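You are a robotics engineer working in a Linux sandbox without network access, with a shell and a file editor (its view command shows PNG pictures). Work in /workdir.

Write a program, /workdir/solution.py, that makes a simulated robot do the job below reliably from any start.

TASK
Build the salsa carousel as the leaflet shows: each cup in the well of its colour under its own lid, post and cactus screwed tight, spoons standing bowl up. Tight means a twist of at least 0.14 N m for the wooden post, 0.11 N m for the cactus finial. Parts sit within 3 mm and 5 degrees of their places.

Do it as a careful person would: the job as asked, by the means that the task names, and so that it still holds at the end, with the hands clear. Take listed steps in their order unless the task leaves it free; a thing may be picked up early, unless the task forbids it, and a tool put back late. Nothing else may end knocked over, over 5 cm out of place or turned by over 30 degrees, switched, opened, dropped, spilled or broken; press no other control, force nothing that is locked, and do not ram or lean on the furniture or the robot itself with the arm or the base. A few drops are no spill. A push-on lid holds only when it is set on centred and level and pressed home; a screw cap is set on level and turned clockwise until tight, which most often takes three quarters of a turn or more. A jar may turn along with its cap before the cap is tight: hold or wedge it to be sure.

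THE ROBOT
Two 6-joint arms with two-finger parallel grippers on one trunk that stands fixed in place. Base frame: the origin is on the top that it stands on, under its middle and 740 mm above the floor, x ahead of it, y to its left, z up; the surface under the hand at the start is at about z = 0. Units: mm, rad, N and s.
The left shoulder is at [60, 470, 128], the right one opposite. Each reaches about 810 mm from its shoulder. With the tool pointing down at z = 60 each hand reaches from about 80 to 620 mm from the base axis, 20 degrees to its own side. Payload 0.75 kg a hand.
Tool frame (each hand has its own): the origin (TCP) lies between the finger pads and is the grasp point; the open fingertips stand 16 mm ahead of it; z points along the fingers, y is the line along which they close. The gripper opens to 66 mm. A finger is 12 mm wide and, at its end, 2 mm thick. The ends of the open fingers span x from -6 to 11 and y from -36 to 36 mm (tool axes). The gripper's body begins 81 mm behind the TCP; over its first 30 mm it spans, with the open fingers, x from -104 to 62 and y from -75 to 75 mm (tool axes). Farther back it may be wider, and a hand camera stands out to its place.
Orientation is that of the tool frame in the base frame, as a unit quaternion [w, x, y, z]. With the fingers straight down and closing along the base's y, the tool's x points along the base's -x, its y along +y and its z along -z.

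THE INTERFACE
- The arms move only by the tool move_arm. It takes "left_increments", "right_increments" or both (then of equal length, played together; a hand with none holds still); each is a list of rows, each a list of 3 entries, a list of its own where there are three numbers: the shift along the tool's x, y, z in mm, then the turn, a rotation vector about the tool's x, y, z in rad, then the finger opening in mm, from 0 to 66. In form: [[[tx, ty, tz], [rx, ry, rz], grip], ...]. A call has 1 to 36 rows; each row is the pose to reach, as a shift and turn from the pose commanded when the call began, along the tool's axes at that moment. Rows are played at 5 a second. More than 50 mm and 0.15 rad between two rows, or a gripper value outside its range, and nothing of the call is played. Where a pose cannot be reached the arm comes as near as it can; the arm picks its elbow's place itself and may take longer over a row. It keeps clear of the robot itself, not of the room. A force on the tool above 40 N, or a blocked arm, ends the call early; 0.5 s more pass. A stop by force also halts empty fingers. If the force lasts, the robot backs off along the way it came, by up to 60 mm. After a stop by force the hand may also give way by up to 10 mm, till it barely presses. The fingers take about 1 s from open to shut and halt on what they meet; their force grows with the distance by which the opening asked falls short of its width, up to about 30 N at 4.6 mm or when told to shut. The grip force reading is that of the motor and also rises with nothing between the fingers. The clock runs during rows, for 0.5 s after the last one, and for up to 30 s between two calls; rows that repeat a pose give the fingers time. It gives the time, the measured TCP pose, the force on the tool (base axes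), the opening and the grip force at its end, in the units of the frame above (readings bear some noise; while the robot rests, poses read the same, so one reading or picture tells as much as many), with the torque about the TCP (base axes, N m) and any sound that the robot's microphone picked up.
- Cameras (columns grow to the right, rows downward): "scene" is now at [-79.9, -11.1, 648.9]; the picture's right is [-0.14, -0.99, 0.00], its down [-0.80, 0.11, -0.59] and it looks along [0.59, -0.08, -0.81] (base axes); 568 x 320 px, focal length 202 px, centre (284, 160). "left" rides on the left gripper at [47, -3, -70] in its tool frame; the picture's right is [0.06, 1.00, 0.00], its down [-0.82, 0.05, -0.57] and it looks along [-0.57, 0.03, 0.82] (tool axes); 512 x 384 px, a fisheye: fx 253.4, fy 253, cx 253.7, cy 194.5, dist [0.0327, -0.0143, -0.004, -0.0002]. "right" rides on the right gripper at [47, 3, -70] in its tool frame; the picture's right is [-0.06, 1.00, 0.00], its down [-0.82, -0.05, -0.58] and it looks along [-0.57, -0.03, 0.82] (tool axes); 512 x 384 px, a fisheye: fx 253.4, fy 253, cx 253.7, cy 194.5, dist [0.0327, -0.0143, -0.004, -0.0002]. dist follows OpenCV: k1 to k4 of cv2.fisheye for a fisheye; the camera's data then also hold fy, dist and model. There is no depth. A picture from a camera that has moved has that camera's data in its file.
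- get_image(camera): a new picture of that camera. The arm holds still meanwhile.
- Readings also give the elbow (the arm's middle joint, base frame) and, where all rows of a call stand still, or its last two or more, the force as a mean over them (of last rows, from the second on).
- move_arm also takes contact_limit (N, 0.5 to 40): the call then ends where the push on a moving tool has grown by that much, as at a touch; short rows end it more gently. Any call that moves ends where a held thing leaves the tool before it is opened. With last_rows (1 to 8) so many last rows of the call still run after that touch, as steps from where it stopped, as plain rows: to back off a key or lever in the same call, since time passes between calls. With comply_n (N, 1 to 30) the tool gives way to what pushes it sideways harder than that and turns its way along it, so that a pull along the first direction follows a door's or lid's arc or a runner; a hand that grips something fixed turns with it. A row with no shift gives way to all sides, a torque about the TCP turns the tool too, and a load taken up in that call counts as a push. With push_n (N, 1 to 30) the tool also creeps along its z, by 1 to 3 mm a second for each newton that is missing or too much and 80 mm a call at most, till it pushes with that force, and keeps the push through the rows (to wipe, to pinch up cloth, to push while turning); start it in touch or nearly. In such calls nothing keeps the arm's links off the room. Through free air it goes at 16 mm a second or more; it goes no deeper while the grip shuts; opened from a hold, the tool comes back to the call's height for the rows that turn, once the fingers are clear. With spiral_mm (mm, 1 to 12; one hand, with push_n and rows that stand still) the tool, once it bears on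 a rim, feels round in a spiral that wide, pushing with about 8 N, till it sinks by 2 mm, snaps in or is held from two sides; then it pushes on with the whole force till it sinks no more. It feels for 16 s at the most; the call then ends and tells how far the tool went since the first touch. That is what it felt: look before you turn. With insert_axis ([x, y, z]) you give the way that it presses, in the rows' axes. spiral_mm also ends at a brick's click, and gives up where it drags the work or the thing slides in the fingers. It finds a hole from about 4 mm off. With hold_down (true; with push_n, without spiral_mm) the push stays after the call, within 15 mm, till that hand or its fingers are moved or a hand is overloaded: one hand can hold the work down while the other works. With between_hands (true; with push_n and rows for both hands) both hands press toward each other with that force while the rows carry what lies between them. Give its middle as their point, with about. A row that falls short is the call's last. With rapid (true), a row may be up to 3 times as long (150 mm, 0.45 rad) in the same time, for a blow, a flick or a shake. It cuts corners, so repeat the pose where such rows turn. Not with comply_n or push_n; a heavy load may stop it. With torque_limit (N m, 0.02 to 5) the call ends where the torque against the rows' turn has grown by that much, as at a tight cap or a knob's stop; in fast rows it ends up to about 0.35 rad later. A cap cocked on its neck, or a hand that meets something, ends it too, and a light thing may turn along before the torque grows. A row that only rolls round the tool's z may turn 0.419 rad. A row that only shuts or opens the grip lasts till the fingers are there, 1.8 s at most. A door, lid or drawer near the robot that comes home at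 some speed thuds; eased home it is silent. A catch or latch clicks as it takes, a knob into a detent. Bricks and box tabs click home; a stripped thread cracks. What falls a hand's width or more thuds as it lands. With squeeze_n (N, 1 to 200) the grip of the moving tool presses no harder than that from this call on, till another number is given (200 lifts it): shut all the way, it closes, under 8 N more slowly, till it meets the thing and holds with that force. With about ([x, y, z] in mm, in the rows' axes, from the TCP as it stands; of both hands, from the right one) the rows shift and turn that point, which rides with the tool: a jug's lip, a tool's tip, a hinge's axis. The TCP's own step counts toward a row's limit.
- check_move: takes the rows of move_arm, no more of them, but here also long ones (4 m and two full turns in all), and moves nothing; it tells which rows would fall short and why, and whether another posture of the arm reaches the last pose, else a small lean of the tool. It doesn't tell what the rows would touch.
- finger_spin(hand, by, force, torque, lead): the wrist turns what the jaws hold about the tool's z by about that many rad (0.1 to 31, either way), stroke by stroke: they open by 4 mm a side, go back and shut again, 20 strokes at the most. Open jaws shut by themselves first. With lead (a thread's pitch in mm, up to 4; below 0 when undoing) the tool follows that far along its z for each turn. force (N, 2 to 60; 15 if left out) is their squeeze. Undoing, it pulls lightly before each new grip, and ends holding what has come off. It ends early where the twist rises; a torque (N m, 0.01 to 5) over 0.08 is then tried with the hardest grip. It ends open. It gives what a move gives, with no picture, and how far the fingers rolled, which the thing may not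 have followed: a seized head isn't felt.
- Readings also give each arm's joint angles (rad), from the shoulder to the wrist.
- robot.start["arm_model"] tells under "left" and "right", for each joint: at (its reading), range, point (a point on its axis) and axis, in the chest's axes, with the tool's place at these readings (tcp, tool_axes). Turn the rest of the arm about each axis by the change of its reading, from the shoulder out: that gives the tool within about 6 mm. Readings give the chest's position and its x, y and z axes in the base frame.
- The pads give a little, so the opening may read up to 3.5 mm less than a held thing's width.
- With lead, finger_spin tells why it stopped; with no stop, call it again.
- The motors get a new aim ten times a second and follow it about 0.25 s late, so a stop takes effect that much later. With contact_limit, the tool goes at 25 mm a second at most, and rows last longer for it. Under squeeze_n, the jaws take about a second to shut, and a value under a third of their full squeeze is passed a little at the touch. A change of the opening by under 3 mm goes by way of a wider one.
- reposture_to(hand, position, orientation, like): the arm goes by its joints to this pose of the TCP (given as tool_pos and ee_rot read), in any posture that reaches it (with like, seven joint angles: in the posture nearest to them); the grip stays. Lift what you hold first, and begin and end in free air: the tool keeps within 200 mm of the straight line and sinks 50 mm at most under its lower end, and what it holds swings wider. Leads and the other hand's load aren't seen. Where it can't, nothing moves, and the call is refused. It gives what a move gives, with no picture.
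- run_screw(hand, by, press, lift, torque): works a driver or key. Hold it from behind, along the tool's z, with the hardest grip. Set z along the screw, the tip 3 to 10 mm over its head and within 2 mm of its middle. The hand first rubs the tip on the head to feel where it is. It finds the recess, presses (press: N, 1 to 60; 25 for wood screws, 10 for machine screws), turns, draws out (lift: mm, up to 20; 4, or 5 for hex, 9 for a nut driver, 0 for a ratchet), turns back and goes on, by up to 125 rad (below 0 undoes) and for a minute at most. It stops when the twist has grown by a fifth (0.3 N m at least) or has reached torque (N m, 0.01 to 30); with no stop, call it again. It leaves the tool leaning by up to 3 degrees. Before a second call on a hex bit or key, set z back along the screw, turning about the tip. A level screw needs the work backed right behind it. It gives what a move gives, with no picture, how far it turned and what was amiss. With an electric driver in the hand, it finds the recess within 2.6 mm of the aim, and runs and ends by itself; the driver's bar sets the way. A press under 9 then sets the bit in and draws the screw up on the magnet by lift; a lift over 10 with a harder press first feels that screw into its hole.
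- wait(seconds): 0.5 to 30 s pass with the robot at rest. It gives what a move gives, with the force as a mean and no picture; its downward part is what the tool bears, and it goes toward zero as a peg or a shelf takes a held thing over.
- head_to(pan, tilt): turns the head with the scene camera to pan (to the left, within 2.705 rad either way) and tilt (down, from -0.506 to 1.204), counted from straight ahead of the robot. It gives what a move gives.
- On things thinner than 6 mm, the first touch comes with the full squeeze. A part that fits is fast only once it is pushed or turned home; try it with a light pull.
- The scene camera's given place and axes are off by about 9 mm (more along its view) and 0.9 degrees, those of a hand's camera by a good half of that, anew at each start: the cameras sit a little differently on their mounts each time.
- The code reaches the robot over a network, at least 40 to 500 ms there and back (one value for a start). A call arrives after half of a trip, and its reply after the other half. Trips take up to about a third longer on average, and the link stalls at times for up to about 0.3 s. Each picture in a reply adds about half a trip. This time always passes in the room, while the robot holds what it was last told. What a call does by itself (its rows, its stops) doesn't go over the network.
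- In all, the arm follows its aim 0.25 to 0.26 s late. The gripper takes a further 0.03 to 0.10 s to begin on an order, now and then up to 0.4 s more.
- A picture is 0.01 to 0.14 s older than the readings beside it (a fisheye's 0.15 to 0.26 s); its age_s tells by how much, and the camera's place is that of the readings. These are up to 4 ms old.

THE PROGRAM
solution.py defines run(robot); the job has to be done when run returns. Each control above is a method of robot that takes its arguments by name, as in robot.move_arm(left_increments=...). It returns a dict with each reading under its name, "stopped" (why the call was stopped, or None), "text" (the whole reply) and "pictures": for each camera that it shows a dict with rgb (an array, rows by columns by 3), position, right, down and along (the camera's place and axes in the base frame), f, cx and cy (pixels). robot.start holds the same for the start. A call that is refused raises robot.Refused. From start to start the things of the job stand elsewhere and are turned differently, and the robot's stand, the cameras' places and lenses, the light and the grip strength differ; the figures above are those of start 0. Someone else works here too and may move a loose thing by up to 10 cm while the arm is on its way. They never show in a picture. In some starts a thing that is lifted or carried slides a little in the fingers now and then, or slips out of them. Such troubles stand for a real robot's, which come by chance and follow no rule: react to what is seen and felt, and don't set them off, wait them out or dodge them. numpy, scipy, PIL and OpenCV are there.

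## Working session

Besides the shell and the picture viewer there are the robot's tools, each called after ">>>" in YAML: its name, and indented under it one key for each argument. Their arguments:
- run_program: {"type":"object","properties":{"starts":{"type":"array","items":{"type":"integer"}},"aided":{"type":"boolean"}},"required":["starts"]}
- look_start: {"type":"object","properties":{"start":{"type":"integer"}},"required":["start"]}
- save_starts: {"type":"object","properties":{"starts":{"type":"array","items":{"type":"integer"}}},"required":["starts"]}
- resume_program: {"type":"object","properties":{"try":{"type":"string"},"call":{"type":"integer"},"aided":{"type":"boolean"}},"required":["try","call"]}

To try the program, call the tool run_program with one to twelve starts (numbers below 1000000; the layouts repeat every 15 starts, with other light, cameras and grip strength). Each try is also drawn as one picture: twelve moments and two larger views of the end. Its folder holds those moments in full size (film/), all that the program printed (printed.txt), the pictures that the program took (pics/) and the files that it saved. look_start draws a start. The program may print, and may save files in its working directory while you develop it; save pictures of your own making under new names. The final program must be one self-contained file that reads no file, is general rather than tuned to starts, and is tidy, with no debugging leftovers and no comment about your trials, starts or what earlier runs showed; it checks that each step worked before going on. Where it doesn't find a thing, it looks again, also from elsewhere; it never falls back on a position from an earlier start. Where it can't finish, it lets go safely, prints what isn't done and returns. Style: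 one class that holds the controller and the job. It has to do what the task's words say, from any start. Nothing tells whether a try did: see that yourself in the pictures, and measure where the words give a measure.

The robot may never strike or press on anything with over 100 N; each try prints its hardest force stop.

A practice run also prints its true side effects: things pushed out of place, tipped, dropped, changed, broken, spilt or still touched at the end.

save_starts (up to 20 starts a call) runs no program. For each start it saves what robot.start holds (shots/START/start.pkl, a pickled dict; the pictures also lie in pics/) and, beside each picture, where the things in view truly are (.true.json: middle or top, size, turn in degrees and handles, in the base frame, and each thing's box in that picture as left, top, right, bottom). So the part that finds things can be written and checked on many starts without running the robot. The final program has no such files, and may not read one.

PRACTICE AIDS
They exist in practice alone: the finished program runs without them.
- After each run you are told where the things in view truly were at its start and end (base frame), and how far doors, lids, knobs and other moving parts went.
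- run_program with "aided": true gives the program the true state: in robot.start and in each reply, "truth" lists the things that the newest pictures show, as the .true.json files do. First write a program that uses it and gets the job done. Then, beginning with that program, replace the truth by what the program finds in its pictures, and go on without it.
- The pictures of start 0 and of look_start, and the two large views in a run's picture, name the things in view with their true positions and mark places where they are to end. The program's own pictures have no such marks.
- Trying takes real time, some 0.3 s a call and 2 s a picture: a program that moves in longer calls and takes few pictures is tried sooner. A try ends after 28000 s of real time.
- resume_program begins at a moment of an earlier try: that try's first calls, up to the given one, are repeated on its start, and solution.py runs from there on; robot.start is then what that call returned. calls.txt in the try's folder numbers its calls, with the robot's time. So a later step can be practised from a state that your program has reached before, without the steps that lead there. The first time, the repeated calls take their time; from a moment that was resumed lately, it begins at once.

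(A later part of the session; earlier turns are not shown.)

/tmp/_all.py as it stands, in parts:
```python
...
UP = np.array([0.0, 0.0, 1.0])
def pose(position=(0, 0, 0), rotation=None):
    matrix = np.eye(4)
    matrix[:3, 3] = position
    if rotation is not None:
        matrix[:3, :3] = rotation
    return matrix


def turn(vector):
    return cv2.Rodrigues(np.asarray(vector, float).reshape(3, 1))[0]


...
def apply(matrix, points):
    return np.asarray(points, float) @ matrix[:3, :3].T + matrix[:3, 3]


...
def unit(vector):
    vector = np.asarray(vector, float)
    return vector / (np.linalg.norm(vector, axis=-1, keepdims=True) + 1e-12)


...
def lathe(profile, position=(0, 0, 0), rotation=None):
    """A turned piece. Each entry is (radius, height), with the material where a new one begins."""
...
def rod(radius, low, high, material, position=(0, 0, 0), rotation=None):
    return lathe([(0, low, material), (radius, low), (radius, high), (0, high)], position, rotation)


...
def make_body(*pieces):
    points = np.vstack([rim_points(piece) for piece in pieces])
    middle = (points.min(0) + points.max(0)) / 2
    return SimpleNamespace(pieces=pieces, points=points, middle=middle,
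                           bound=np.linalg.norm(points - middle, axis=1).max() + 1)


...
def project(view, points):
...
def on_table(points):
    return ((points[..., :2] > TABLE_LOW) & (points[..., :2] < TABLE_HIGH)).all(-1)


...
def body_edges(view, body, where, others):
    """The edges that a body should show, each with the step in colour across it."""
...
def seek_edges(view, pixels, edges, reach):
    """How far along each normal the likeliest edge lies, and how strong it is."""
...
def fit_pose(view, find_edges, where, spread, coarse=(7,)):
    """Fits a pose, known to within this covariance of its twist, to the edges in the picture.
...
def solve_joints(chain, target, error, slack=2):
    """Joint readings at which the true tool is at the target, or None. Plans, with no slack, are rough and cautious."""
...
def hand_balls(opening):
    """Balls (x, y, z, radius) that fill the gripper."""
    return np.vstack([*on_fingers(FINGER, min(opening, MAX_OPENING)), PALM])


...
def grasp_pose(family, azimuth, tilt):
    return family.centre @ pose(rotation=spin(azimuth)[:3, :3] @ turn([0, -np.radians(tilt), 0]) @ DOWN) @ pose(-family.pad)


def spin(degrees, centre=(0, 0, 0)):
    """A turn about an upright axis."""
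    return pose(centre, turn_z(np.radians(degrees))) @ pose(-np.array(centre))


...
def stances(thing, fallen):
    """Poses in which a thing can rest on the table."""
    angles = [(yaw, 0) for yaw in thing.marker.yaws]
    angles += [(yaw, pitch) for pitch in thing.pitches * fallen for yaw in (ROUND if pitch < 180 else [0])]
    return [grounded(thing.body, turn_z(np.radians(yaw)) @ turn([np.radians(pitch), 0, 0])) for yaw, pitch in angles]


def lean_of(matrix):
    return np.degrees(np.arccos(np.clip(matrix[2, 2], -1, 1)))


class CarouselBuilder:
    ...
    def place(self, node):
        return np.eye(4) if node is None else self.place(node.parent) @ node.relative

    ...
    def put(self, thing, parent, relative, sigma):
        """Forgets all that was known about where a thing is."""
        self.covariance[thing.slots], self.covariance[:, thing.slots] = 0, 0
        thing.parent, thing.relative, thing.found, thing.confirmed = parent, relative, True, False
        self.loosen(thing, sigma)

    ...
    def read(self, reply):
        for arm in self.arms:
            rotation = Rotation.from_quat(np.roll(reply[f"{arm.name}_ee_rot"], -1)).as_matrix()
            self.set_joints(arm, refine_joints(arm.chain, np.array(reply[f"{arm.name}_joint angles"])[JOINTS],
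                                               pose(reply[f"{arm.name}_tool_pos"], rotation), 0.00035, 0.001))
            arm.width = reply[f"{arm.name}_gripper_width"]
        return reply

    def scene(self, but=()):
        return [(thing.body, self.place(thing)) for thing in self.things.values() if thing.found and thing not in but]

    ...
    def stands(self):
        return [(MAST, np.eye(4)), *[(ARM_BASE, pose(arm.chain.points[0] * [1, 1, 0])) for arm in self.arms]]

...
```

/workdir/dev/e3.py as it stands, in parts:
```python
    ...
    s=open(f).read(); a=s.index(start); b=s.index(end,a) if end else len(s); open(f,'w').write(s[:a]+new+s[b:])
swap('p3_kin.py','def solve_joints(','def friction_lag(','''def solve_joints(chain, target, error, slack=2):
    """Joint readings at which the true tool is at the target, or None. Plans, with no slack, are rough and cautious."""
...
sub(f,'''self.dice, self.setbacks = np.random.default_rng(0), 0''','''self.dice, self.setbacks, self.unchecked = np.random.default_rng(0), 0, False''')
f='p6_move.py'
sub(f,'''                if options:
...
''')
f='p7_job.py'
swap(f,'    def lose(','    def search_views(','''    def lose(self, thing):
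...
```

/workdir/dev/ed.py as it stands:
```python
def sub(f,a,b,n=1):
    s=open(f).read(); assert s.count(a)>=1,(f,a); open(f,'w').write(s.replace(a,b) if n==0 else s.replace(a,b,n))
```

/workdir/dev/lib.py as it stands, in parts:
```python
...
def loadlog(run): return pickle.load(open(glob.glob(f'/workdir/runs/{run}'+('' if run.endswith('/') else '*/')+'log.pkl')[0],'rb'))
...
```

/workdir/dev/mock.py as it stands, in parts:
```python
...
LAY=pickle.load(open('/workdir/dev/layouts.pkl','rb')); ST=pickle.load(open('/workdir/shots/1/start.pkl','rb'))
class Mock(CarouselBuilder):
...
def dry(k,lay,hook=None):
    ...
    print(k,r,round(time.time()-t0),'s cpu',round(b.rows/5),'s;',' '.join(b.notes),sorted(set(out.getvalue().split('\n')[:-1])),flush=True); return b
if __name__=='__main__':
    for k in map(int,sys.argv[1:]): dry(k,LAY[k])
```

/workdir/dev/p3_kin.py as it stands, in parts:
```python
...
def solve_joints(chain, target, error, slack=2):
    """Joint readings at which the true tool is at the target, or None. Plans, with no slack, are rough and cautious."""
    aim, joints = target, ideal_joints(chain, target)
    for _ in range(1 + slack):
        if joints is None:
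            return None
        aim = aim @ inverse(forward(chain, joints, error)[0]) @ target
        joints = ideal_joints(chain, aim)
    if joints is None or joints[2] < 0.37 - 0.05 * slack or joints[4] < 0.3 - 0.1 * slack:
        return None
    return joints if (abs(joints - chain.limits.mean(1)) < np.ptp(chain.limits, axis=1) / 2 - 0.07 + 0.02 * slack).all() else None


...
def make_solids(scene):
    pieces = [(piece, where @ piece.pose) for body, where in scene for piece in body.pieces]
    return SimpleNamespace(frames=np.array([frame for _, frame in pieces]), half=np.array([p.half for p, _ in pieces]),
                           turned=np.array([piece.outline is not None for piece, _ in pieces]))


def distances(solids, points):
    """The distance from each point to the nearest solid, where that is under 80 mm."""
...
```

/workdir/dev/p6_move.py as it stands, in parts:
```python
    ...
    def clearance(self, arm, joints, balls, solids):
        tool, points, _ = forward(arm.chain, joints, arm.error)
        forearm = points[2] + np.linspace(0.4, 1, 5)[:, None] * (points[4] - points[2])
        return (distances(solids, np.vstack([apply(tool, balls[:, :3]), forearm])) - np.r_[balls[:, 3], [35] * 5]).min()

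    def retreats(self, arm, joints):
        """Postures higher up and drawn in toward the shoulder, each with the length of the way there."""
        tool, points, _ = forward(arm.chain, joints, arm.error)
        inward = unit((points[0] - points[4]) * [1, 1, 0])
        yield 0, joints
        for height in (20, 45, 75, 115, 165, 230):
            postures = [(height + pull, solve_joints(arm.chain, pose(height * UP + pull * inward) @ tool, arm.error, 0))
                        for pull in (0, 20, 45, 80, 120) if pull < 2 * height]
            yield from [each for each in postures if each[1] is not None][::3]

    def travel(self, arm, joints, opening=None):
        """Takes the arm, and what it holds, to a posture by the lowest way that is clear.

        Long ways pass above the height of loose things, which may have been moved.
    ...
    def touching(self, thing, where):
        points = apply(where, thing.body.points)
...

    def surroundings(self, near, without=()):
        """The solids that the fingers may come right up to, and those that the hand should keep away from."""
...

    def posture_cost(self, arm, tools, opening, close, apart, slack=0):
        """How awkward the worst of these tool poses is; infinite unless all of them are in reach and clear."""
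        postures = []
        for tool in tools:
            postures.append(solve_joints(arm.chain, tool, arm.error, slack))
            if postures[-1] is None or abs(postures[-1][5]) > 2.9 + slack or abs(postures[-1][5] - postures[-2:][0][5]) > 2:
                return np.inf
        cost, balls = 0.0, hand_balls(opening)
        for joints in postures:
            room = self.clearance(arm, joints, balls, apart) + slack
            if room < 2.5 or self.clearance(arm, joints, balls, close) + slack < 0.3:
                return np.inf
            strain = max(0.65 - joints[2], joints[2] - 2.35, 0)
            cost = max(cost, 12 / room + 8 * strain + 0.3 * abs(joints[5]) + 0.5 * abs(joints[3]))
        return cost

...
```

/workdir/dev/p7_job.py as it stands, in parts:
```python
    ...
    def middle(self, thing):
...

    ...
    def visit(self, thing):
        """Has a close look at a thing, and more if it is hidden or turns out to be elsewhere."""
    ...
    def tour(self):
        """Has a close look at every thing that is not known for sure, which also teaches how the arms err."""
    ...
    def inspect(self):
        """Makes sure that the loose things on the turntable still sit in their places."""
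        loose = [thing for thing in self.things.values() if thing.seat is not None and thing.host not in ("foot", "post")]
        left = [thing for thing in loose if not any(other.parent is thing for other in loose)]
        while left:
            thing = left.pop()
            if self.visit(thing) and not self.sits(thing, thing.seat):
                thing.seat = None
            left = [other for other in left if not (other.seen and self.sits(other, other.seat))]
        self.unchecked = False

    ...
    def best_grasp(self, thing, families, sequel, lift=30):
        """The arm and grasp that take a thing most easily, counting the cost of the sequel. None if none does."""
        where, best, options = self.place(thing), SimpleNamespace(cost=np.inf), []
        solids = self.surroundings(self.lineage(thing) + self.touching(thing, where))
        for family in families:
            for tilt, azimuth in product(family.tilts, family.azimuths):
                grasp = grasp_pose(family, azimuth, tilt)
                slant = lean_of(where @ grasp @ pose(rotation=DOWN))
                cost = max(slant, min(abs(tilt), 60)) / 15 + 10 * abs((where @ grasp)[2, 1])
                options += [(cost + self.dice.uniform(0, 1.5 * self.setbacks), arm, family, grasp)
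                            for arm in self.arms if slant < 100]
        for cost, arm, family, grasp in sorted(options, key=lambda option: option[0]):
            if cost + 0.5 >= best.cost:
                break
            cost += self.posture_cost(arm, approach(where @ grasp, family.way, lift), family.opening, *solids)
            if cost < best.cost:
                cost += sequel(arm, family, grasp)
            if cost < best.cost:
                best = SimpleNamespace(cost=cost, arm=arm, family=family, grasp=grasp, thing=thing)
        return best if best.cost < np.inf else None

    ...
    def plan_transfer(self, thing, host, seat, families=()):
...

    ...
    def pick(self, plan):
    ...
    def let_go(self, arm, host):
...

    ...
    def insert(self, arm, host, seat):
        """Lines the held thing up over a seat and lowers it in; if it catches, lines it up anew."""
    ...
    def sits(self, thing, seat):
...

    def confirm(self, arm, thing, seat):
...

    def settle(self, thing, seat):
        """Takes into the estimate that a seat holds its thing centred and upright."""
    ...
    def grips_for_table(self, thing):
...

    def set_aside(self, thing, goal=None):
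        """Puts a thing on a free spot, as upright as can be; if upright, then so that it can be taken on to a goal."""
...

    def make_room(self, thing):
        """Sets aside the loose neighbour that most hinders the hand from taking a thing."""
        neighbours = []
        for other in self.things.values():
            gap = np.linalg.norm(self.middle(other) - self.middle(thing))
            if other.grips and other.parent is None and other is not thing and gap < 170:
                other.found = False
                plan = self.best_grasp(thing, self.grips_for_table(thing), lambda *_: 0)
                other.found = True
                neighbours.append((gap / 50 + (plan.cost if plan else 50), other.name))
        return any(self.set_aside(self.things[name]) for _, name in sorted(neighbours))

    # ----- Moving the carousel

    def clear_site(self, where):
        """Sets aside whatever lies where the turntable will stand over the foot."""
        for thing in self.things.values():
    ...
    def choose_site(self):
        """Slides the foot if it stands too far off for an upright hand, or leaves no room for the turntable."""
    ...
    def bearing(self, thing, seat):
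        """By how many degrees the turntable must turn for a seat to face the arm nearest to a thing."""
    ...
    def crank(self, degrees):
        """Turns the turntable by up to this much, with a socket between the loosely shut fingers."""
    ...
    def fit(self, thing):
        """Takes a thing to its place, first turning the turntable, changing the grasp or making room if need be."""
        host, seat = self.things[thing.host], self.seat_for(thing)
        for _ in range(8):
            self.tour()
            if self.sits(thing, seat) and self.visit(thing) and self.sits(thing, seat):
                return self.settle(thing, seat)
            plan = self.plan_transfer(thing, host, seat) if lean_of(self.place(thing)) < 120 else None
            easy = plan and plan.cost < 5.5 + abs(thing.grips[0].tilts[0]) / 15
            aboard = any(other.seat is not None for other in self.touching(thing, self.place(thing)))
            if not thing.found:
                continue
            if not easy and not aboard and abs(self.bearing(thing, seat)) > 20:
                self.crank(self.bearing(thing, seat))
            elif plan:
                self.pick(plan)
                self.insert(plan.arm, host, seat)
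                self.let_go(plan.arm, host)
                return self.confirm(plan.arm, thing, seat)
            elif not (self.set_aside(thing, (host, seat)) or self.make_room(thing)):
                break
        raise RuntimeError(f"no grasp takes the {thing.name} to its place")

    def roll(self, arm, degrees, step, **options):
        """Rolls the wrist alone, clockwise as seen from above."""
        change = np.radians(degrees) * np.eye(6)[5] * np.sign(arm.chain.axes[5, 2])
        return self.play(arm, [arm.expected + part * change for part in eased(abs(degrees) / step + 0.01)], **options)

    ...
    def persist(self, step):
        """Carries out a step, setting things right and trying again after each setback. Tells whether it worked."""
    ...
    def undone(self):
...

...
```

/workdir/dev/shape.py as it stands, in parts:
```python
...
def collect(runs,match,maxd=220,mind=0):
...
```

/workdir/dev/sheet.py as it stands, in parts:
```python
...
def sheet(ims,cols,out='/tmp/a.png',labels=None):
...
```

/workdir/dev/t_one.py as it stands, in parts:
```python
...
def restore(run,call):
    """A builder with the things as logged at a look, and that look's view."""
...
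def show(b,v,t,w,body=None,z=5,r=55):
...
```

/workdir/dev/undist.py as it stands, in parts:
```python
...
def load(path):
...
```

```bash
cd /workdir/dev; pkill -f mock.py; tail -n 2 /tmp/m1.txt | cut -c1-600; python3 - <<'E'
from ed import sub
sub('p6_move.py','''            if postures[-1] is None or abs(postures[-1][5]) > 2.9 + slack or abs(postures[-1][5] - postures[-2:][0][5]) > 2:''','''            if postures[-1] is None or abs(postures[-1] - postures[-2:][0]).max() > 0.9:''')
sub('p3_kin.py','- 0.07 + 0.02 * slack','- 0.15 + 0.06 * slack')
sub('p7_job.py','min(abs(tilt), 60)) / 15','min(abs(tilt), 90)) / 15')
E
cat > mock2.py <<'E'
"""Mock runs from real surveys, and with fallen things."""
from mock import *
import __main__
def lay_from(ck):
    d=pickle.load(open(ck,'rb')); pl=lambda n: np.eye(4) if n is None else pl(n.parent)@n.relative
    return {n:pl(t) for n,t in d['things'].items()}
def fallen_case(k,name,seed):
    rng=np.random.default_rng(seed); b=Mock(LAY[k]); t=b.things[name]; order=b.undone()
    b.choose_site()
    for o in order[:order.index(t)]:
        seat=[s for s in o.seats if not any(s is x.seat for x in order)][0]; b.put(o,b.things[o.host],seat,np.zeros(6)); o.seat=seat; o.tight=True; o.confirmed=True
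    b.things['foot'].marker=b.things['turntable']; solids=make_solids([*b.scene([t]),*b.stands()]); a,c=b.middle(t),b.place(b.things['foot'])[:3,3]
    opts=[x for x in stances(t,True) if lean_of(x)>1]; opts+=[x for x in opts if lean_of(x)>170]*8
    while True:
        p=(a+rng.uniform()*(c-a)+rng.normal(0,50,3))*[1,1,0]; w=pose(p)@opts[rng.integers(len(opts))]
        if distances(solids,apply(w,t.body.points)).min()>0 and np.linalg.norm(p-c)>105+t.body.bound*.3 and on_table(p): break
    b.put(t,None,w,np.zeros(6)); t.astray=True; b.notes=[]; t0=time.time(); out=io.StringIO(); t.tight=True
    with contextlib.redirect_stdout(out):
        try: ok=b.persist(lambda: b.fit(t) if b.setbacks<2 else 1/0)
        except ZeroDivisionError: ok=False
    print(k,name,seed,p.round(),round(lean_of(w)),'gap',round(distances(solids,apply(w,t.body.points)).min()),'OK' if ok else 'FAILED',round(time.time()-t0),'s',' '.join(b.notes)[:300],sorted(set(out.getvalue().split('\n')[:-1])),flush=True); return b
if __name__=='__main__':
    if sys.argv[1]=='ck': dry(0,lay_from(sys.argv[2]))
    else:
        for seed in range(int(sys.argv[1]),int(sys.argv[2])): fallen_case(seed%15,['red lid','blue cup','third spoon','post','cactus','green lid','yellow cup'][seed%7],seed)
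E
ls ../runs/013_start13/*.pkl; (python3 mock.py 1 > /tmp/m1.txt 2>&1; python3 mock2.py ck ../runs/013_start13/ck_0031.pkl >> /tmp/m1.txt 2>&1 ) & timeout 400 python3 mock2.py 0 28 2>&1 | cut -c1-420; wait; cut -c1-700 /tmp/m1.txt | tail
```

```text
3 OK 96 s cpu 525 s; riing:l0/0.8 tuble:l12/1.9 colar:l12/1.8 recup:r0/1.5 yecup:r0/1.8 grcup:r0/2.7 blcup:r12/1.7 relid:r0/0.9 bllid:l0/1.5 yelid:r0/1.9 grlid:r24/4.0 poost:l0/0.8 (post l0/2.4) catus:l0/1.1 (cact l0/1.7) fioon:r36/4.9 seoon:r36/4.9 thoon:r36/6.6 fooon:l36/4.7 []
4 OK 111 s cpu 596 s; (foot r12/1.7) riing:l0/3.1 tuble:l0/0.8 colar:l0/0.9 recup:r24/4.1 grcup:r24/3.3 blcup:r24/4.5 yecup:r12/2.3 relid:r0/0.8 yelid:r12/2.4 grlid:l0/0.8 bllid:r36/4.3 poost:l0/0.8 (post l0/2.3) catus:l12/1.8 (cact l0/1.7) fioon:r36/5.0 seoon:r36/5.0 thoon:r48/7.7 CRANK150 (turn r36/7.7) fooon:r36/4.4 []
../runs/013_start13/ck_0013.pkl
../runs/013_start13/ck_0031.pkl
../runs/013_start13/log.pkl
0 red lid 0 [354. -59.   0.] 139 gap 3 OK 99 s CRANK-67 (turn l0/2.5) ASIDE relid:r144/12.5 ASIDE relid:r72/10.6 relid:r0/0.8 []
1 blue cup 1 [ 289. -125.   -0.] 90 gap 3 OK 13 s CRANK109 (turn l0/1.4) blcup:r90/14.0 []
2 third spoon 2 [368. -31.   0.] 90 gap 13 FAILED 14 s CRANK-21 (turn l12/4.4) ASIDE !!fit<<lambda><logged ASIDE !!fit<<lambda><logged ['Setback: no grasp takes the third spoon to its place.']
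3 post 3 [224. 438.   0.] 90 gap 44 OK 5 s poost:l48/6.4 []
4 cactus 4 [383. 309.  -0.] 90 gap 1 FAILED 3 s ASIDE !!fit<<lambda><logged ASIDE !!fit<<lambda><logged ['Setback: no grasp takes the cactus to its place.']
5 green lid 5 [ 219. -180.    0.] 139 gap 77 OK 13 s ASIDE grlid:r72/10.2 grlid:l0/0.9 []
6 yellow cup 6 [244. -59.   0.] 180 gap 65 OK 41 s CRANK-166 (turn l0/1.4) CRANK-66 (turn l0/1.2) ASIDE yecup:r156/9.7 CRANK-109 (turn l0/1.4) yecup:l60/6.3 []
1 OK 110 s cpu 579 s; riing:l0/0.9 tuble:l0/0.9 colar:l0/0.8 recup:r0/1.1 yecup:l0/1.0 grcup:r24/3.5 blcup:r36/4.9 relid:r12/2.3 yelid:r12/3.0 grlid:r24/3.3 bllid:l12/3.3 poost:l0/0.8 (post l0/2.3) catus:l12/3.6 (cact l0/1.7) fioon:r36/5.2 seoon:r36/4.6 thoon:r36/5.8 CRANK169 (none) (turn l36/7.8) fooon:r36/5.2 []
0 FAILED 7 s cpu 25 s; riing:l24/5.7 !!travel<insert<fit<advance ['Setback: the left arm finds no clear way.']
```

```bash
cd /workdir/dev; cat > e4.py <<'E'
from ed import sub,swap
f='p6_move.py'
sub(f,'''        postures = []
        for tool in tools:
''','''        postures, balls = [], hand_balls(opening)
        if (apply(tools[0], balls[:, :3])[:, 2] - balls[:, 3]).min() + slack < 0:
            return np.inf
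        for tool in tools:
''')
sub(f,'''        cost, balls = 0.0, hand_balls(opening)
''','''        cost = 0.0
''')
sub(f,'''            yield from [each for each in postures if each[1] is not None][::3]
''','''            yield from [each for each in postures if each[1] is not None][::3]
            backward = solve_joints(arm.chain, tool @ pose(-height * UP), arm.error, 0)
            if backward is not None and tool[2, 2] > -0.97:
                yield height + 15, backward
''')
f='p7_job.py'
swap(f,'    def make_room(','    # ----- Moving the carousel','''    def make_room(self, thing):
        """Sets aside a loose neighbour that hinders the hand in taking a thing. Tells whether there was one."""
        def cost():
            plan = self.best_grasp(thing, self.grips_for_table(thing), lambda *_: 0)
            return plan.cost if plan else np.inf

        gaps = {name: np.linalg.norm(self.middle(other) - self.middle(thing)) for name, other in self.things.items()
                if other.grips and other.parent is None and other is not thing}
        for other in [self.things[name] for name in sorted(gaps, key=gaps.get) if gaps[name] < 170]:
            before, other.found = cost(), False
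            after, other.found = cost(), True
            if after <= before - 2.5 and self.set_aside(other):
                return True
        return False

''')
swap(f,'        for _ in range(8):\n            self.tour()','    def roll(','''        for attempt in range(9):
            if self.sits(thing, seat) and self.visit(thing) and self.sits(thing, seat):
                return self.settle(thing, seat)
            self.tour()
            lean = lean_of(self.place(thing))
            plan = self.plan_transfer(thing, host, seat) if lean < 120 else None
            cost = plan.cost if plan else np.inf
            awkward = cost > 5.5 + abs(thing.grips[0].tilts[0]) / 15
            aboard = any(other.seat is not None for other in self.touching(thing, self.place(thing)))
            if awkward and lean < 120 and not aboard and abs(self.bearing(thing, seat)) > 20:
                self.crank(self.bearing(thing, seat))
            elif awkward and self.make_room(thing):
                continue
            elif (plan is None or (cost > 11 and lean > 60 and attempt < 4)) and self.set_aside(thing, (host, seat)):
                continue
            elif plan is None:
                break
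            else:
                self.pick(plan)
                self.insert(plan.arm, host, seat)
                self.let_go(plan.arm, host)
                return self.confirm(plan.arm, thing, seat)
        raise RuntimeError(f"no grasp takes the {thing.name} to its place")

''')
E
cat >> ed.py <<'E'

def swap(f,start,end,new):
    s=open(f).read(); a=s.index(start); b=s.index(end,a) if end else len(s); open(f,'w').write(s[:a]+new+s[b:])
E
python3 e4.py; cat > /tmp/d1.py <<'E'
import sys; sys.path.insert(0,'/workdir/dev')
from mock2 import *
b=fallen_case(2,'third spoon',2); t=b.things['third spoon']; w=b.place(t); print(w, [(o.name) for o in b.touching(t,w)])
close,apart=b.surroundings([t])
for arm in b.arms:
  for tilt in t.grips[0].tilts:
    for az in (90,270):
        tool=w@grasp_pose(t.grips[0],az,tilt); j=solve_joints(arm.chain,tool,arm.error,0)
        if tool[2,2]<0.1: print(arm.name,tilt,az,tool[2,1].round(1),j if j is None else (j.round(1),round(b.clearance(arm,j,hand_balls(31),close),1),round(b.clearance(arm,j,hand_balls(31),apart),1)))
for n,o in b.things.items(): print(n,round(distances(make_solids([(o.body,b.place(o))]),apply(w,t.body.points)).min()),end='; ')
E
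python3 /tmp/d1.py 2>&1 | cut -c1-500 & timeout 200 python3 mock2.py ck ../runs/013_start13/ck_0031.pkl | cut -c1-600; wait
```

```text
2 third spoon 2 [368. -31.   0.] 90 gap 13 FAILED 7 s CRANK-21 (turn l12/4.4) ASIDE !!fit<<lambda><logged ASIDE !!fit<<lambda><logged ['Setback: no grasp takes the third spoon to its place.']
[[ -0.5    0.    -0.87 418.84]
 [ -0.87  -0.     0.5  -59.95]
 [  0.     1.     0.     5.4 ]
 [  0.     0.     0.     1.  ]] []
left 36 270 -0.0 (array([ 1.2,  0.6,  1.7, -1.6,  0.5, -1.1]), np.float64(-23.5), np.float64(-34.2))
left -36 90 0.0 (array([ 1.2,  0.6,  1.7, -1.5,  0.5,  2. ]), np.float64(-0.4), np.float64(-32.8))
left 48 270 -0.0 (array([ 1.2,  0.6,  1.6, -0.9,  0.5, -1.8]), np.float64(-0.1), np.float64(-33.7))
left -48 90 0.0 (array([ 1.2,  0.6,  1.5, -0.9,  0.5,  1.3]), np.float64(-0.2), np.float64(-32.8))
left 60 270 -0.0 (array([ 1.1,  0.7,  1.4, -0.5,  0.7, -2.3]), np.float64(0.4), np.float64(-28.0))
left -60 90 0.0 (array([ 1.1,  0.7,  1.3, -0.4,  0.7,  0.9]), np.float64(0.3), np.float64(-30.5))
left 75 270 -0.0 (array([ 1.1,  0.8,  1.1, -0.2,  1.1, -2.5]), np.float64(1.2), np.float64(-20.4))
left -75 90 0.0 (array([ 1.1,  0.8,  1. , -0.1,  1.1,  0.6]), np.float64(1.2), np.float64(-15.8))
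left 90 270 -0.0 (array([ 1. ,  1.1,  0.5, -0. ,  1.5, -2.6]), np.float64(2.4), np.float64(-11.6))
left -90 90 0.0 None
right 36 270 -0.0 (array([ 1.3,  0.9,  1.1, -0.9,  1.5, -1.1]), np.float64(-23.5), np.float64(-34.2))
right -36 90 0.0 (array([ 1.3,  0.9,  1.1, -0.9,  1.5,  2. ]), np.float64(-0.4), np.float64(-32.8))
right 48 270 -0.0 (array([ 1.2,  0.9,  1.1, -0.7,  1.4, -1.2]), np.float64(-0.1), np.float64(-33.7))
right -48 90 0.0 (array([ 1.2,  0.8,  1.1, -0.7,  1.4,  2. ]), np.float64(-0.2), np.float64(-29.7))
right 60 270 -0.0 (array([ 1.2,  0.8,  1.1, -0.5,  1.3, -1.3]), np.float64(0.4), np.float64(-26.5))
right -60 90 0.0 (array([ 1.1,  0.8,  1.1, -0.5,  1.3,  1.8]), np.float64(0.3), np.float64(-30.5))
right 75 270 -0.0 (array([ 1.1,  0.8,  1.1, -0.3,  1.3, -1.5]), np.float64(1.2), np.float64(-20.4))
right -75 90 0.0 (array([ 1. ,  0.8,  1.1, -0.3,  1.3,  1.7]), np.float64(1.2), np.float64(-15.8))
right 90 270 -0.0 (array([ 1. ,  0.8,  1.1, -0. ,  1.3, -1.7]), np.float64(2.4), np.float64(-11.6))
right -90 90 0.0 (array([0.9, 0.8, 1.1, 0. , 1.3, 1.5]), np.float64(2.4), np.float64(-18.5))
turntable 13; foot 17; rack 25; peg block 80; leaflet 78; yellow lid 80; yellow cup 64; blue lid 80; blue cup 80; green lid 80; green cup 80; red lid 63; red cup 23; cactus 80; post 80; ring 60; collar 80; first spoon 35; second spoon 80; third spoon -1; fourth spoon 51; 
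0 FAILED 74 s cpu 415 s; CLEAR poost:l0/0.8 riing:l12/2.3 tuble:l12/2.2 colar:l0/0.9 blcup:r24/4.4 recup:l0/0.8 grcup:r12/3.1 yecup:r24/4.2 bllid:l0/0.9 grlid:r12/2.6 yelid:r24/3.3 relid:r36/4.3 poost:l0/0.8 (post l0/2.3) ASIDE !!fit<advance<logged ASIDE !!fit<advance<logged ASIDE !!fit<advance<logged ASIDE !!fit<advance<logged ASIDE !!fit<advance<logged ASIDE !!fit<advance<logged ASIDE !!fit<advance<logged ASIDE !!fit<advance<logged ASIDE !!fit<advance<logged ['Setback: no grasp takes the cactus to its place.']
```

```bash
cd /workdir/dev; python3 - <<'E'
from t_one import *
for k in (0,13):
    for f in glob.glob(f'/workdir/shots/{k}/pics/*scene*.true.json'):
        d=json.load(open(f)); print([x for x in (d['things'] if isinstance(d,dict) else d) if 'cactus' in x['name']])
b,v=restore('013_start13/',31); t=b.things['cactus']; w=b.place(t); ims=[]; print(w)
for roll in (-30,-15,0,15,30,45):
    w0=w@spin(roll); f=fit_pose(v,lambda at: body_edges(v,t.body,at,b.scene(but=[t])),w0,np.diag([4,4,2,.1,.1,.1])**2); print(roll,round(f.share,2),np.degrees(np.arcsin(f.pose[2,[0,2]])),f.pose[:3,3]); ims.append(show(b,v,t,f.pose,z=4))
sheet(ims,3)
E
```

```text
[]
[]
[[  0.83   0.19   0.53 382.03]
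 [  0.53   0.04  -0.85 575.67]
 [ -0.18   0.98  -0.07   9.38]
 [  0.     0.     0.     1.  ]]
-30 0.55 [-32.21  -4.14] [383.45 575.55   9.73]
-15 0.42 [-25.4   -5.78] [380.36 573.67  10.02]
0 0.4 [-14.16  -7.48] [383.87 575.87   8.4 ]
15 0.42 [-0.99 -4.89] [379.16 573.4    8.96]
30 0.45 [16.19 -1.69] [383.98 575.41   7.97]
45 0.33 [38.04 -1.73] [381.21 573.96   8.62]
```

View /tmp/a.png

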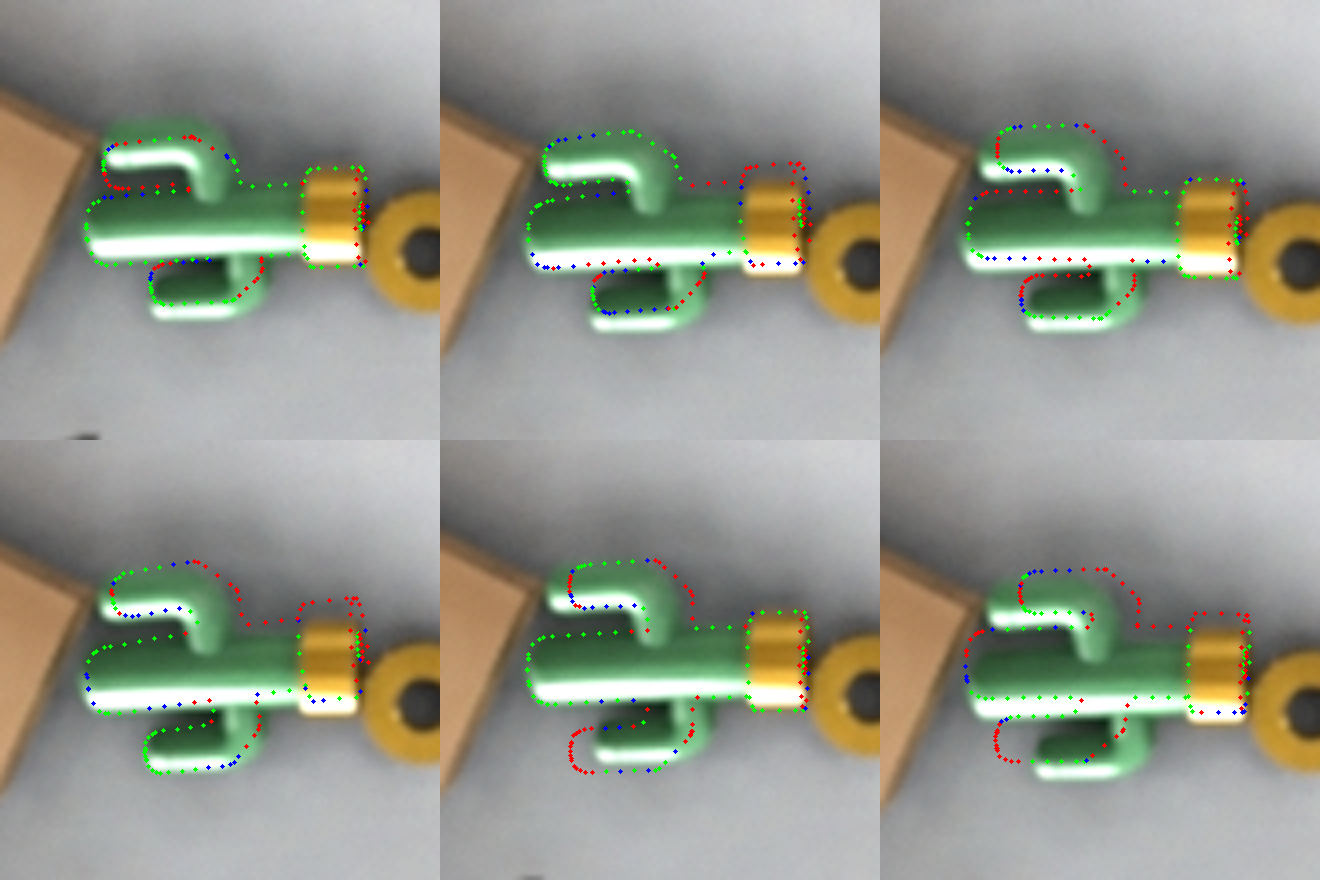

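```bash
cd /workdir/dev; python3 - <<'E'
from t_one import *
ims=[];lab=[]
for run in ['012_start19','013_start4','013_start5','013_start0','013_start13','010_start1','010_start17','010_start20']+[f'007_start{k}' for k in range(21,29)]:
    try: L=loadlog(run+'/')
    except Exception: continue
    c=[]
    for e in L:
        if e[1]=='look' and 'cactus' in e[3]['things'] and e[3]['things']['cactus'][1] is not None:
            w=e[3]['things']['cactus'][0]; s=apply(w,[0,0,35])-e[3]['camera'][:3,3]; c.append((abs(unit(s)@w[:3,1])/np.linalg.norm(s)*(unit(s)@e[3]['camera'][:3,2]>0.6),e[0]))
    for _,call in sorted(c)[::-1][:3 if run[:3]=='012' else 1]:
        b,v=restore(run+'/',call); t=b.things['cactus']; ims.append(show(b,v,t,b.place(t),z=3,r=62)); lab.append(f'{run}:{call}')
sheet(ims,5,labels=lab)
E
```

```text
(no output)
```

View /tmp/a.png

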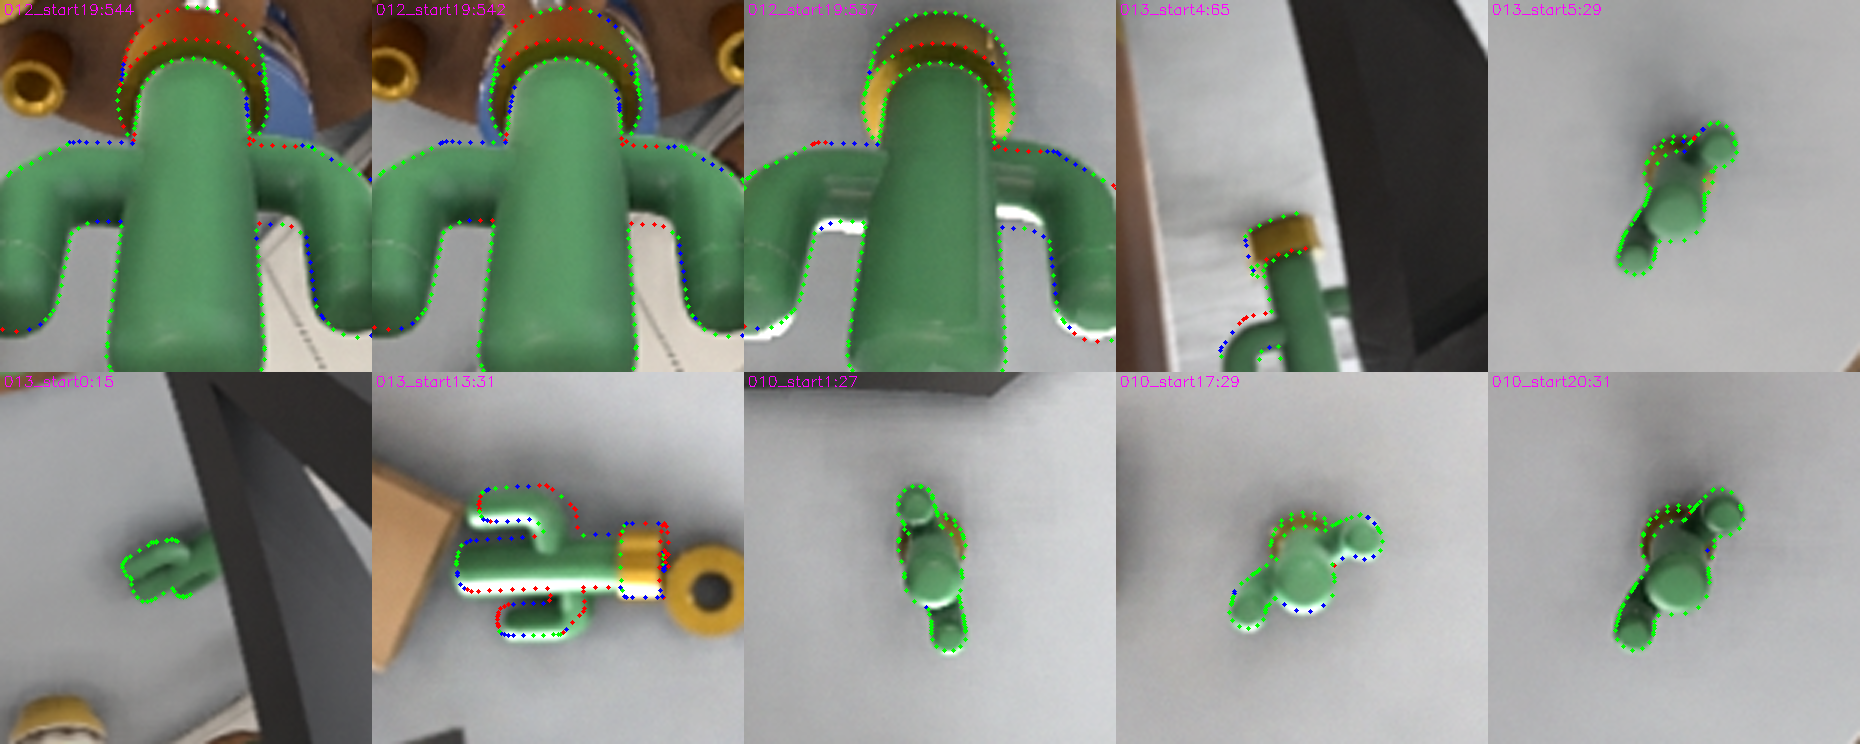

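```bash
cd /workdir/dev; cat shape.py | head -60; python3 - <<'E'
from t_one import *
ims=[];lab=[]
run='012_start19'; L=loadlog(run+'/'); c=[]
for e in L:
    if e[1]=='look' and e[0]>683 and e[3]['things']['cactus'][1] is not None:
        w=e[3]['things']['cactus'][0]; s=apply(w,[0,0,35])-e[3]['camera'][:3,3]; c.append((abs(unit(s)@w[:3,1])**2/np.linalg.norm(s)*(unit(s)@e[3]['camera'][:3,2]>0.5),e[0]))
for _,call in sorted(c)[::-1][:10]:
    b,v=restore(run+'/',call); t=b.things['cactus']; ims.append(show(b,v,t,b.place(t),z=3,r=62)); lab.append(f'{run}:{call}')
sheet(ims,5,labels=lab)
E
```

```text
"""Refines the outline of a body's turned pieces over logged looks."""
from lib import *
def looks(run):
    P={n:p for n,c,p,l in pictures(run)}
    return [(e[0],P[e[0]],e[3]) for e in loadlog(run) if e[1]=='look' and e[0] in P]
BODY={d['name']:d['body'] for d in inventory()}
def mkview(p,d):
    v=make_view(loadrgb(p)); v.pose=d['camera']
    for hull in FINGER_HULLS:
        for f in on_fingers(hull,d['width']): blind_out(v,apply(d['tool'],f),3)
    develop(v); return v
def collect(runs,match,maxd=220,mind=0):
    out=[]
    for run in runs:
        for n,p,d in looks(run):
            v=None
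            for name,(w,seen) in d['things'].items():
                dist=np.linalg.norm(apply(w,BODY[name].middle)-d['camera'][:3,3])
                if match in name and seen and mind<dist<maxd:
                    v=v or mkview(p,d); out.append(SimpleNamespace(run=run,n=n,name=name,view=v,pose=w,first=w,held=d['held']==name,dist=dist,others=[(BODY[k],x[0]) for k,x in d['things'].items() if k!=name]))
    return out
def refine(obs,bodies,free,rounds=6,sig=1.5):
    """free: list of groups; a group is a list of (piece, vertex, axis) that move together."""
    theta=np.zeros(len(free))
    for it in range(rounds):
        H=np.eye(len(free))/sig**2; g=-theta/sig**2; keep=[]; sh=[]
        for o in obs:
            body=bodies(o.name); e=body_edges(o.view,body,o.pose,o.others)
            if len(e.points)<20: continue
            px,J=pixel_jacobian(o.view,apply(o.pose,e.points),o.pose[:3,3]); J=np.einsum('na,nak->nk',e.normals,J)
            reach=4 if it<3 else 2.5
            off,st=seek_edges(o.view,px,e,reach); sc=reach/3
            w=np.clip(st/3-1,0,1)/(1+(off/sc)**2)/4; o.share=np.mean((st>4.5)&(abs(off)<1.2)); sh.append(o.share)
            K=np.zeros((len(px),len(free)))
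            for pi,piece in enumerate(body.pieces):
                if piece.outline is None: continue
                loc=apply(inverse(piece.pose),e.points); rz=np.c_[np.hypot(loc[:,0],loc[:,1]),loc[:,2]]; out=unit(loc*[1,1,0]); Rm=(o.pose@piece.pose)[:3,:3]
                dirs=[(J[:,:3]*(out@Rm.T)).sum(1),J[:,:3]@Rm[:,2]]; done=np.zeros(len(px),bool)
                for k,(a,b) in enumerate(zip(piece.outline[:-1],piece.outline[1:])):
                    t=np.clip((rz-a)@(b-a)/((b-a)@(b-a)),0,1); on=(np.linalg.norm(a+t[:,None]*(b-a)-rz,axis=1)<1e-3)&~done; done|=on
                    for f,grp in enumerate(free):
                        for (p_,v_,ax) in grp:
                            if p_==pi and v_ in(k,k+1): K[on,f]+=(dirs[ax]*(t if v_==k+1 else 1-t))[on]
            pr=np.diag(1/np.array([1.5,1.5,1.0,.03,.03,.03] if o.held else [1.,1.,.6,.008,.008,.03])**2)
            A=J.T@(J*w[:,None])+pr; B=J.T@(K*w[:,None]); a=J.T@(w*off)-pr@twist_between(o.first,o.pose)
            H+=K.T@(K*w[:,None])-B.T@np.linalg.solve(A,B); g+=K.T@(w*off)-B.T@np.linalg.solve(A,a); keep.append((o,A,B,a))
        step=np.linalg.solve(H,g) if it else 0*g; theta+=step
        for o,A,B,a in keep: o.pose=twisted(o.pose,np.linalg.solve(A,a-B@step))
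        for body in {id(bodies(o.name)):bodies(o.name) for o in obs}.values():
            for f,grp in enumerate(free):
                for p_,v_,ax in grp: body.pieces[p_].outline[v_,ax]+=step[f]
            for piece in body.pieces:
                if piece.outline is not None: piece.half=abs(piece.outline).max(0)[[0,0,1]]
        print(it,'share',round(np.mean(sh),3),theta)
    print('sigma',np.sqrt(np.linalg.inv(H).diagonal()))
    for piece in body.pieces:
        if piece.outline is not None: print([(round(float(r),2),round(float(z+piece.pose[2,3]),2)) for r,z in piece.outline])
    print([(o.n,round(o.dist),round(o.share,2),round(np.linalg.norm((o.pose-o.first)[:3,3]),1)) for o in obs if hasattr(o,'share')])
def show(obs,bodies,cols=3,size=480):
    ims=[]
```

View /tmp/a.png

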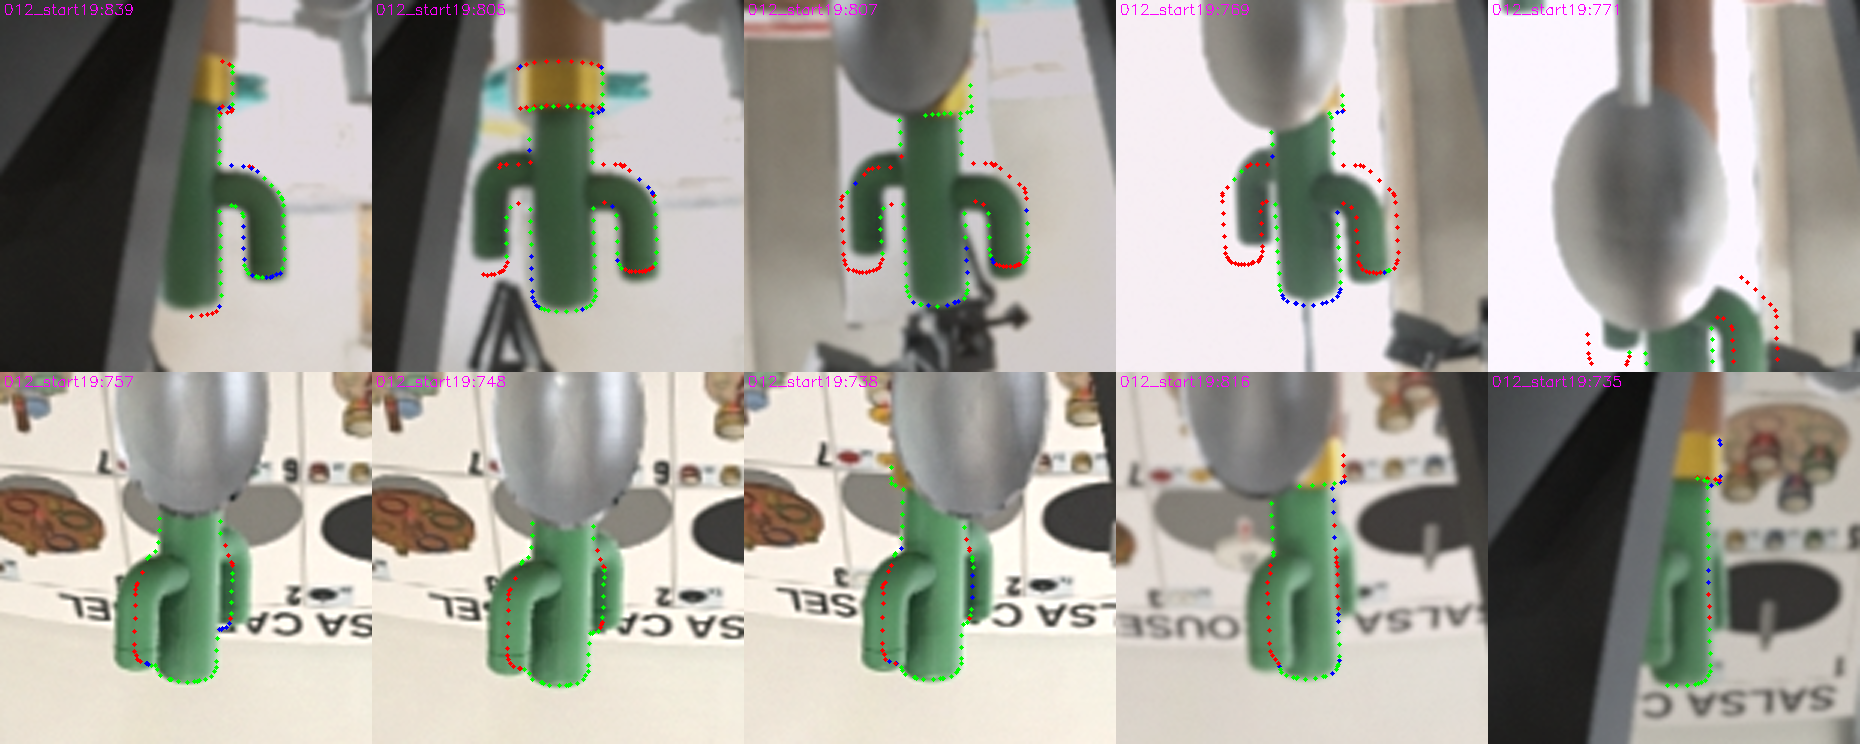

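```bash
cd /workdir/dev; cat > t_cactus.py <<'E'
from shape import *
def cactus(p,flip):
    lo,hi,tl,th,x,r,bend,top=p
    def stem(radius, low, high, x): return lathe([(0, low, "green"), (radius, low), (radius, high - 2), (radius - 0.6, high - 0.6), (radius - 2, high), (0, high)], (x, 0, 0))
    ps=[lathe([(3, 6, "hole"), (3, 0, "brass"), (11, 0, "bronze"), (11, 11, "brass"), (7.9, 11)]),stem(7.9,11,top,0)]
    for side,z,t in ((flip,lo,tl),(-flip,hi,th)):
        ps+=[stem(r,z+bend-1.5,t,side*x),rod(r,-1.5,bend*1.414+1.5,'green',((x-bend)*side,0,z),turn([0,side*np.pi/4,0])),rod(r,0,x-bend+1.5,'green',(0,0,z),turn([0,side*np.pi/2,0]))]
    return make_body(*ps)
obs=[o for o in collect(['012_start19/'],'cactus',200) if o.n in (535,537,540,542,544,546,805,807,839,769,757,748,816) or 560<o.n<680 and o.n%3==0]
print([o.n for o in obs])
def score(o,body,refit=True):
    f=fit_pose(o.view,lambda at: body_edges(o.view,body,at,o.others),o.pose,np.diag([.4,.4,.4,.01,.01,.03])**2)
    e=body_edges(o.view,body,f.pose,o.others); off,st=seek_edges(o.view,project(o.view,apply(f.pose,e.points)),e,2.5)
    return np.mean(np.clip(st/3-1,0,1)*np.exp(-.5*(off/.8)**2)),f.pose
p=np.array([27,32.3,49.3,54.5,19,4.7,5,62.])
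for o in obs:
    best=max(((*score(SimpleNamespace(**{**o.__dict__,'pose':o.first@spin(d)}),cactus(p,fl)),fl) for fl in (1,-1) for d in (-20,-10,0,10,20)),key=lambda x:x[0]); o.pose,o.flip=best[1:]
def total(p):
    B={f:cactus(p,f) for f in (1,-1)}; r=[score(o,B[o.flip]) for o in obs]; return np.mean([x[0] for x in r]),r
for it in range(3):
    for k in range(8):
        d=np.eye(8)[k]*(.25 if k==5 else .7); s=[total(p+j*d) for j in (-1,0,1)]; v=[x[0] for x in s]; c=v[0]-2*v[1]+v[2]
        p=p+d*(np.clip((v[0]-v[2])/(2*c),-1,1) if c<0 else np.sign(v[2]-v[0]))
        for o,x in zip(obs,s[1][1]): o.pose=x[1]
    print(it,round(v[1],3),p,flush=True)
E
timeout 500 python3 t_cactus.py
```

```text
[537, 540, 542, 544, 573, 582, 606, 633, 651, 805, 839]
0 0.734 [26.3  32.7  50.   55.2  18.93  4.92  5.7  61.3 ]
1 0.759 [26.27 32.47 50.03 55.24 19.01  4.99  5.77 61.24]
2 0.765 [26.47 32.57 50.06 55.23 19.03  5.01  5.73 61.22]
```

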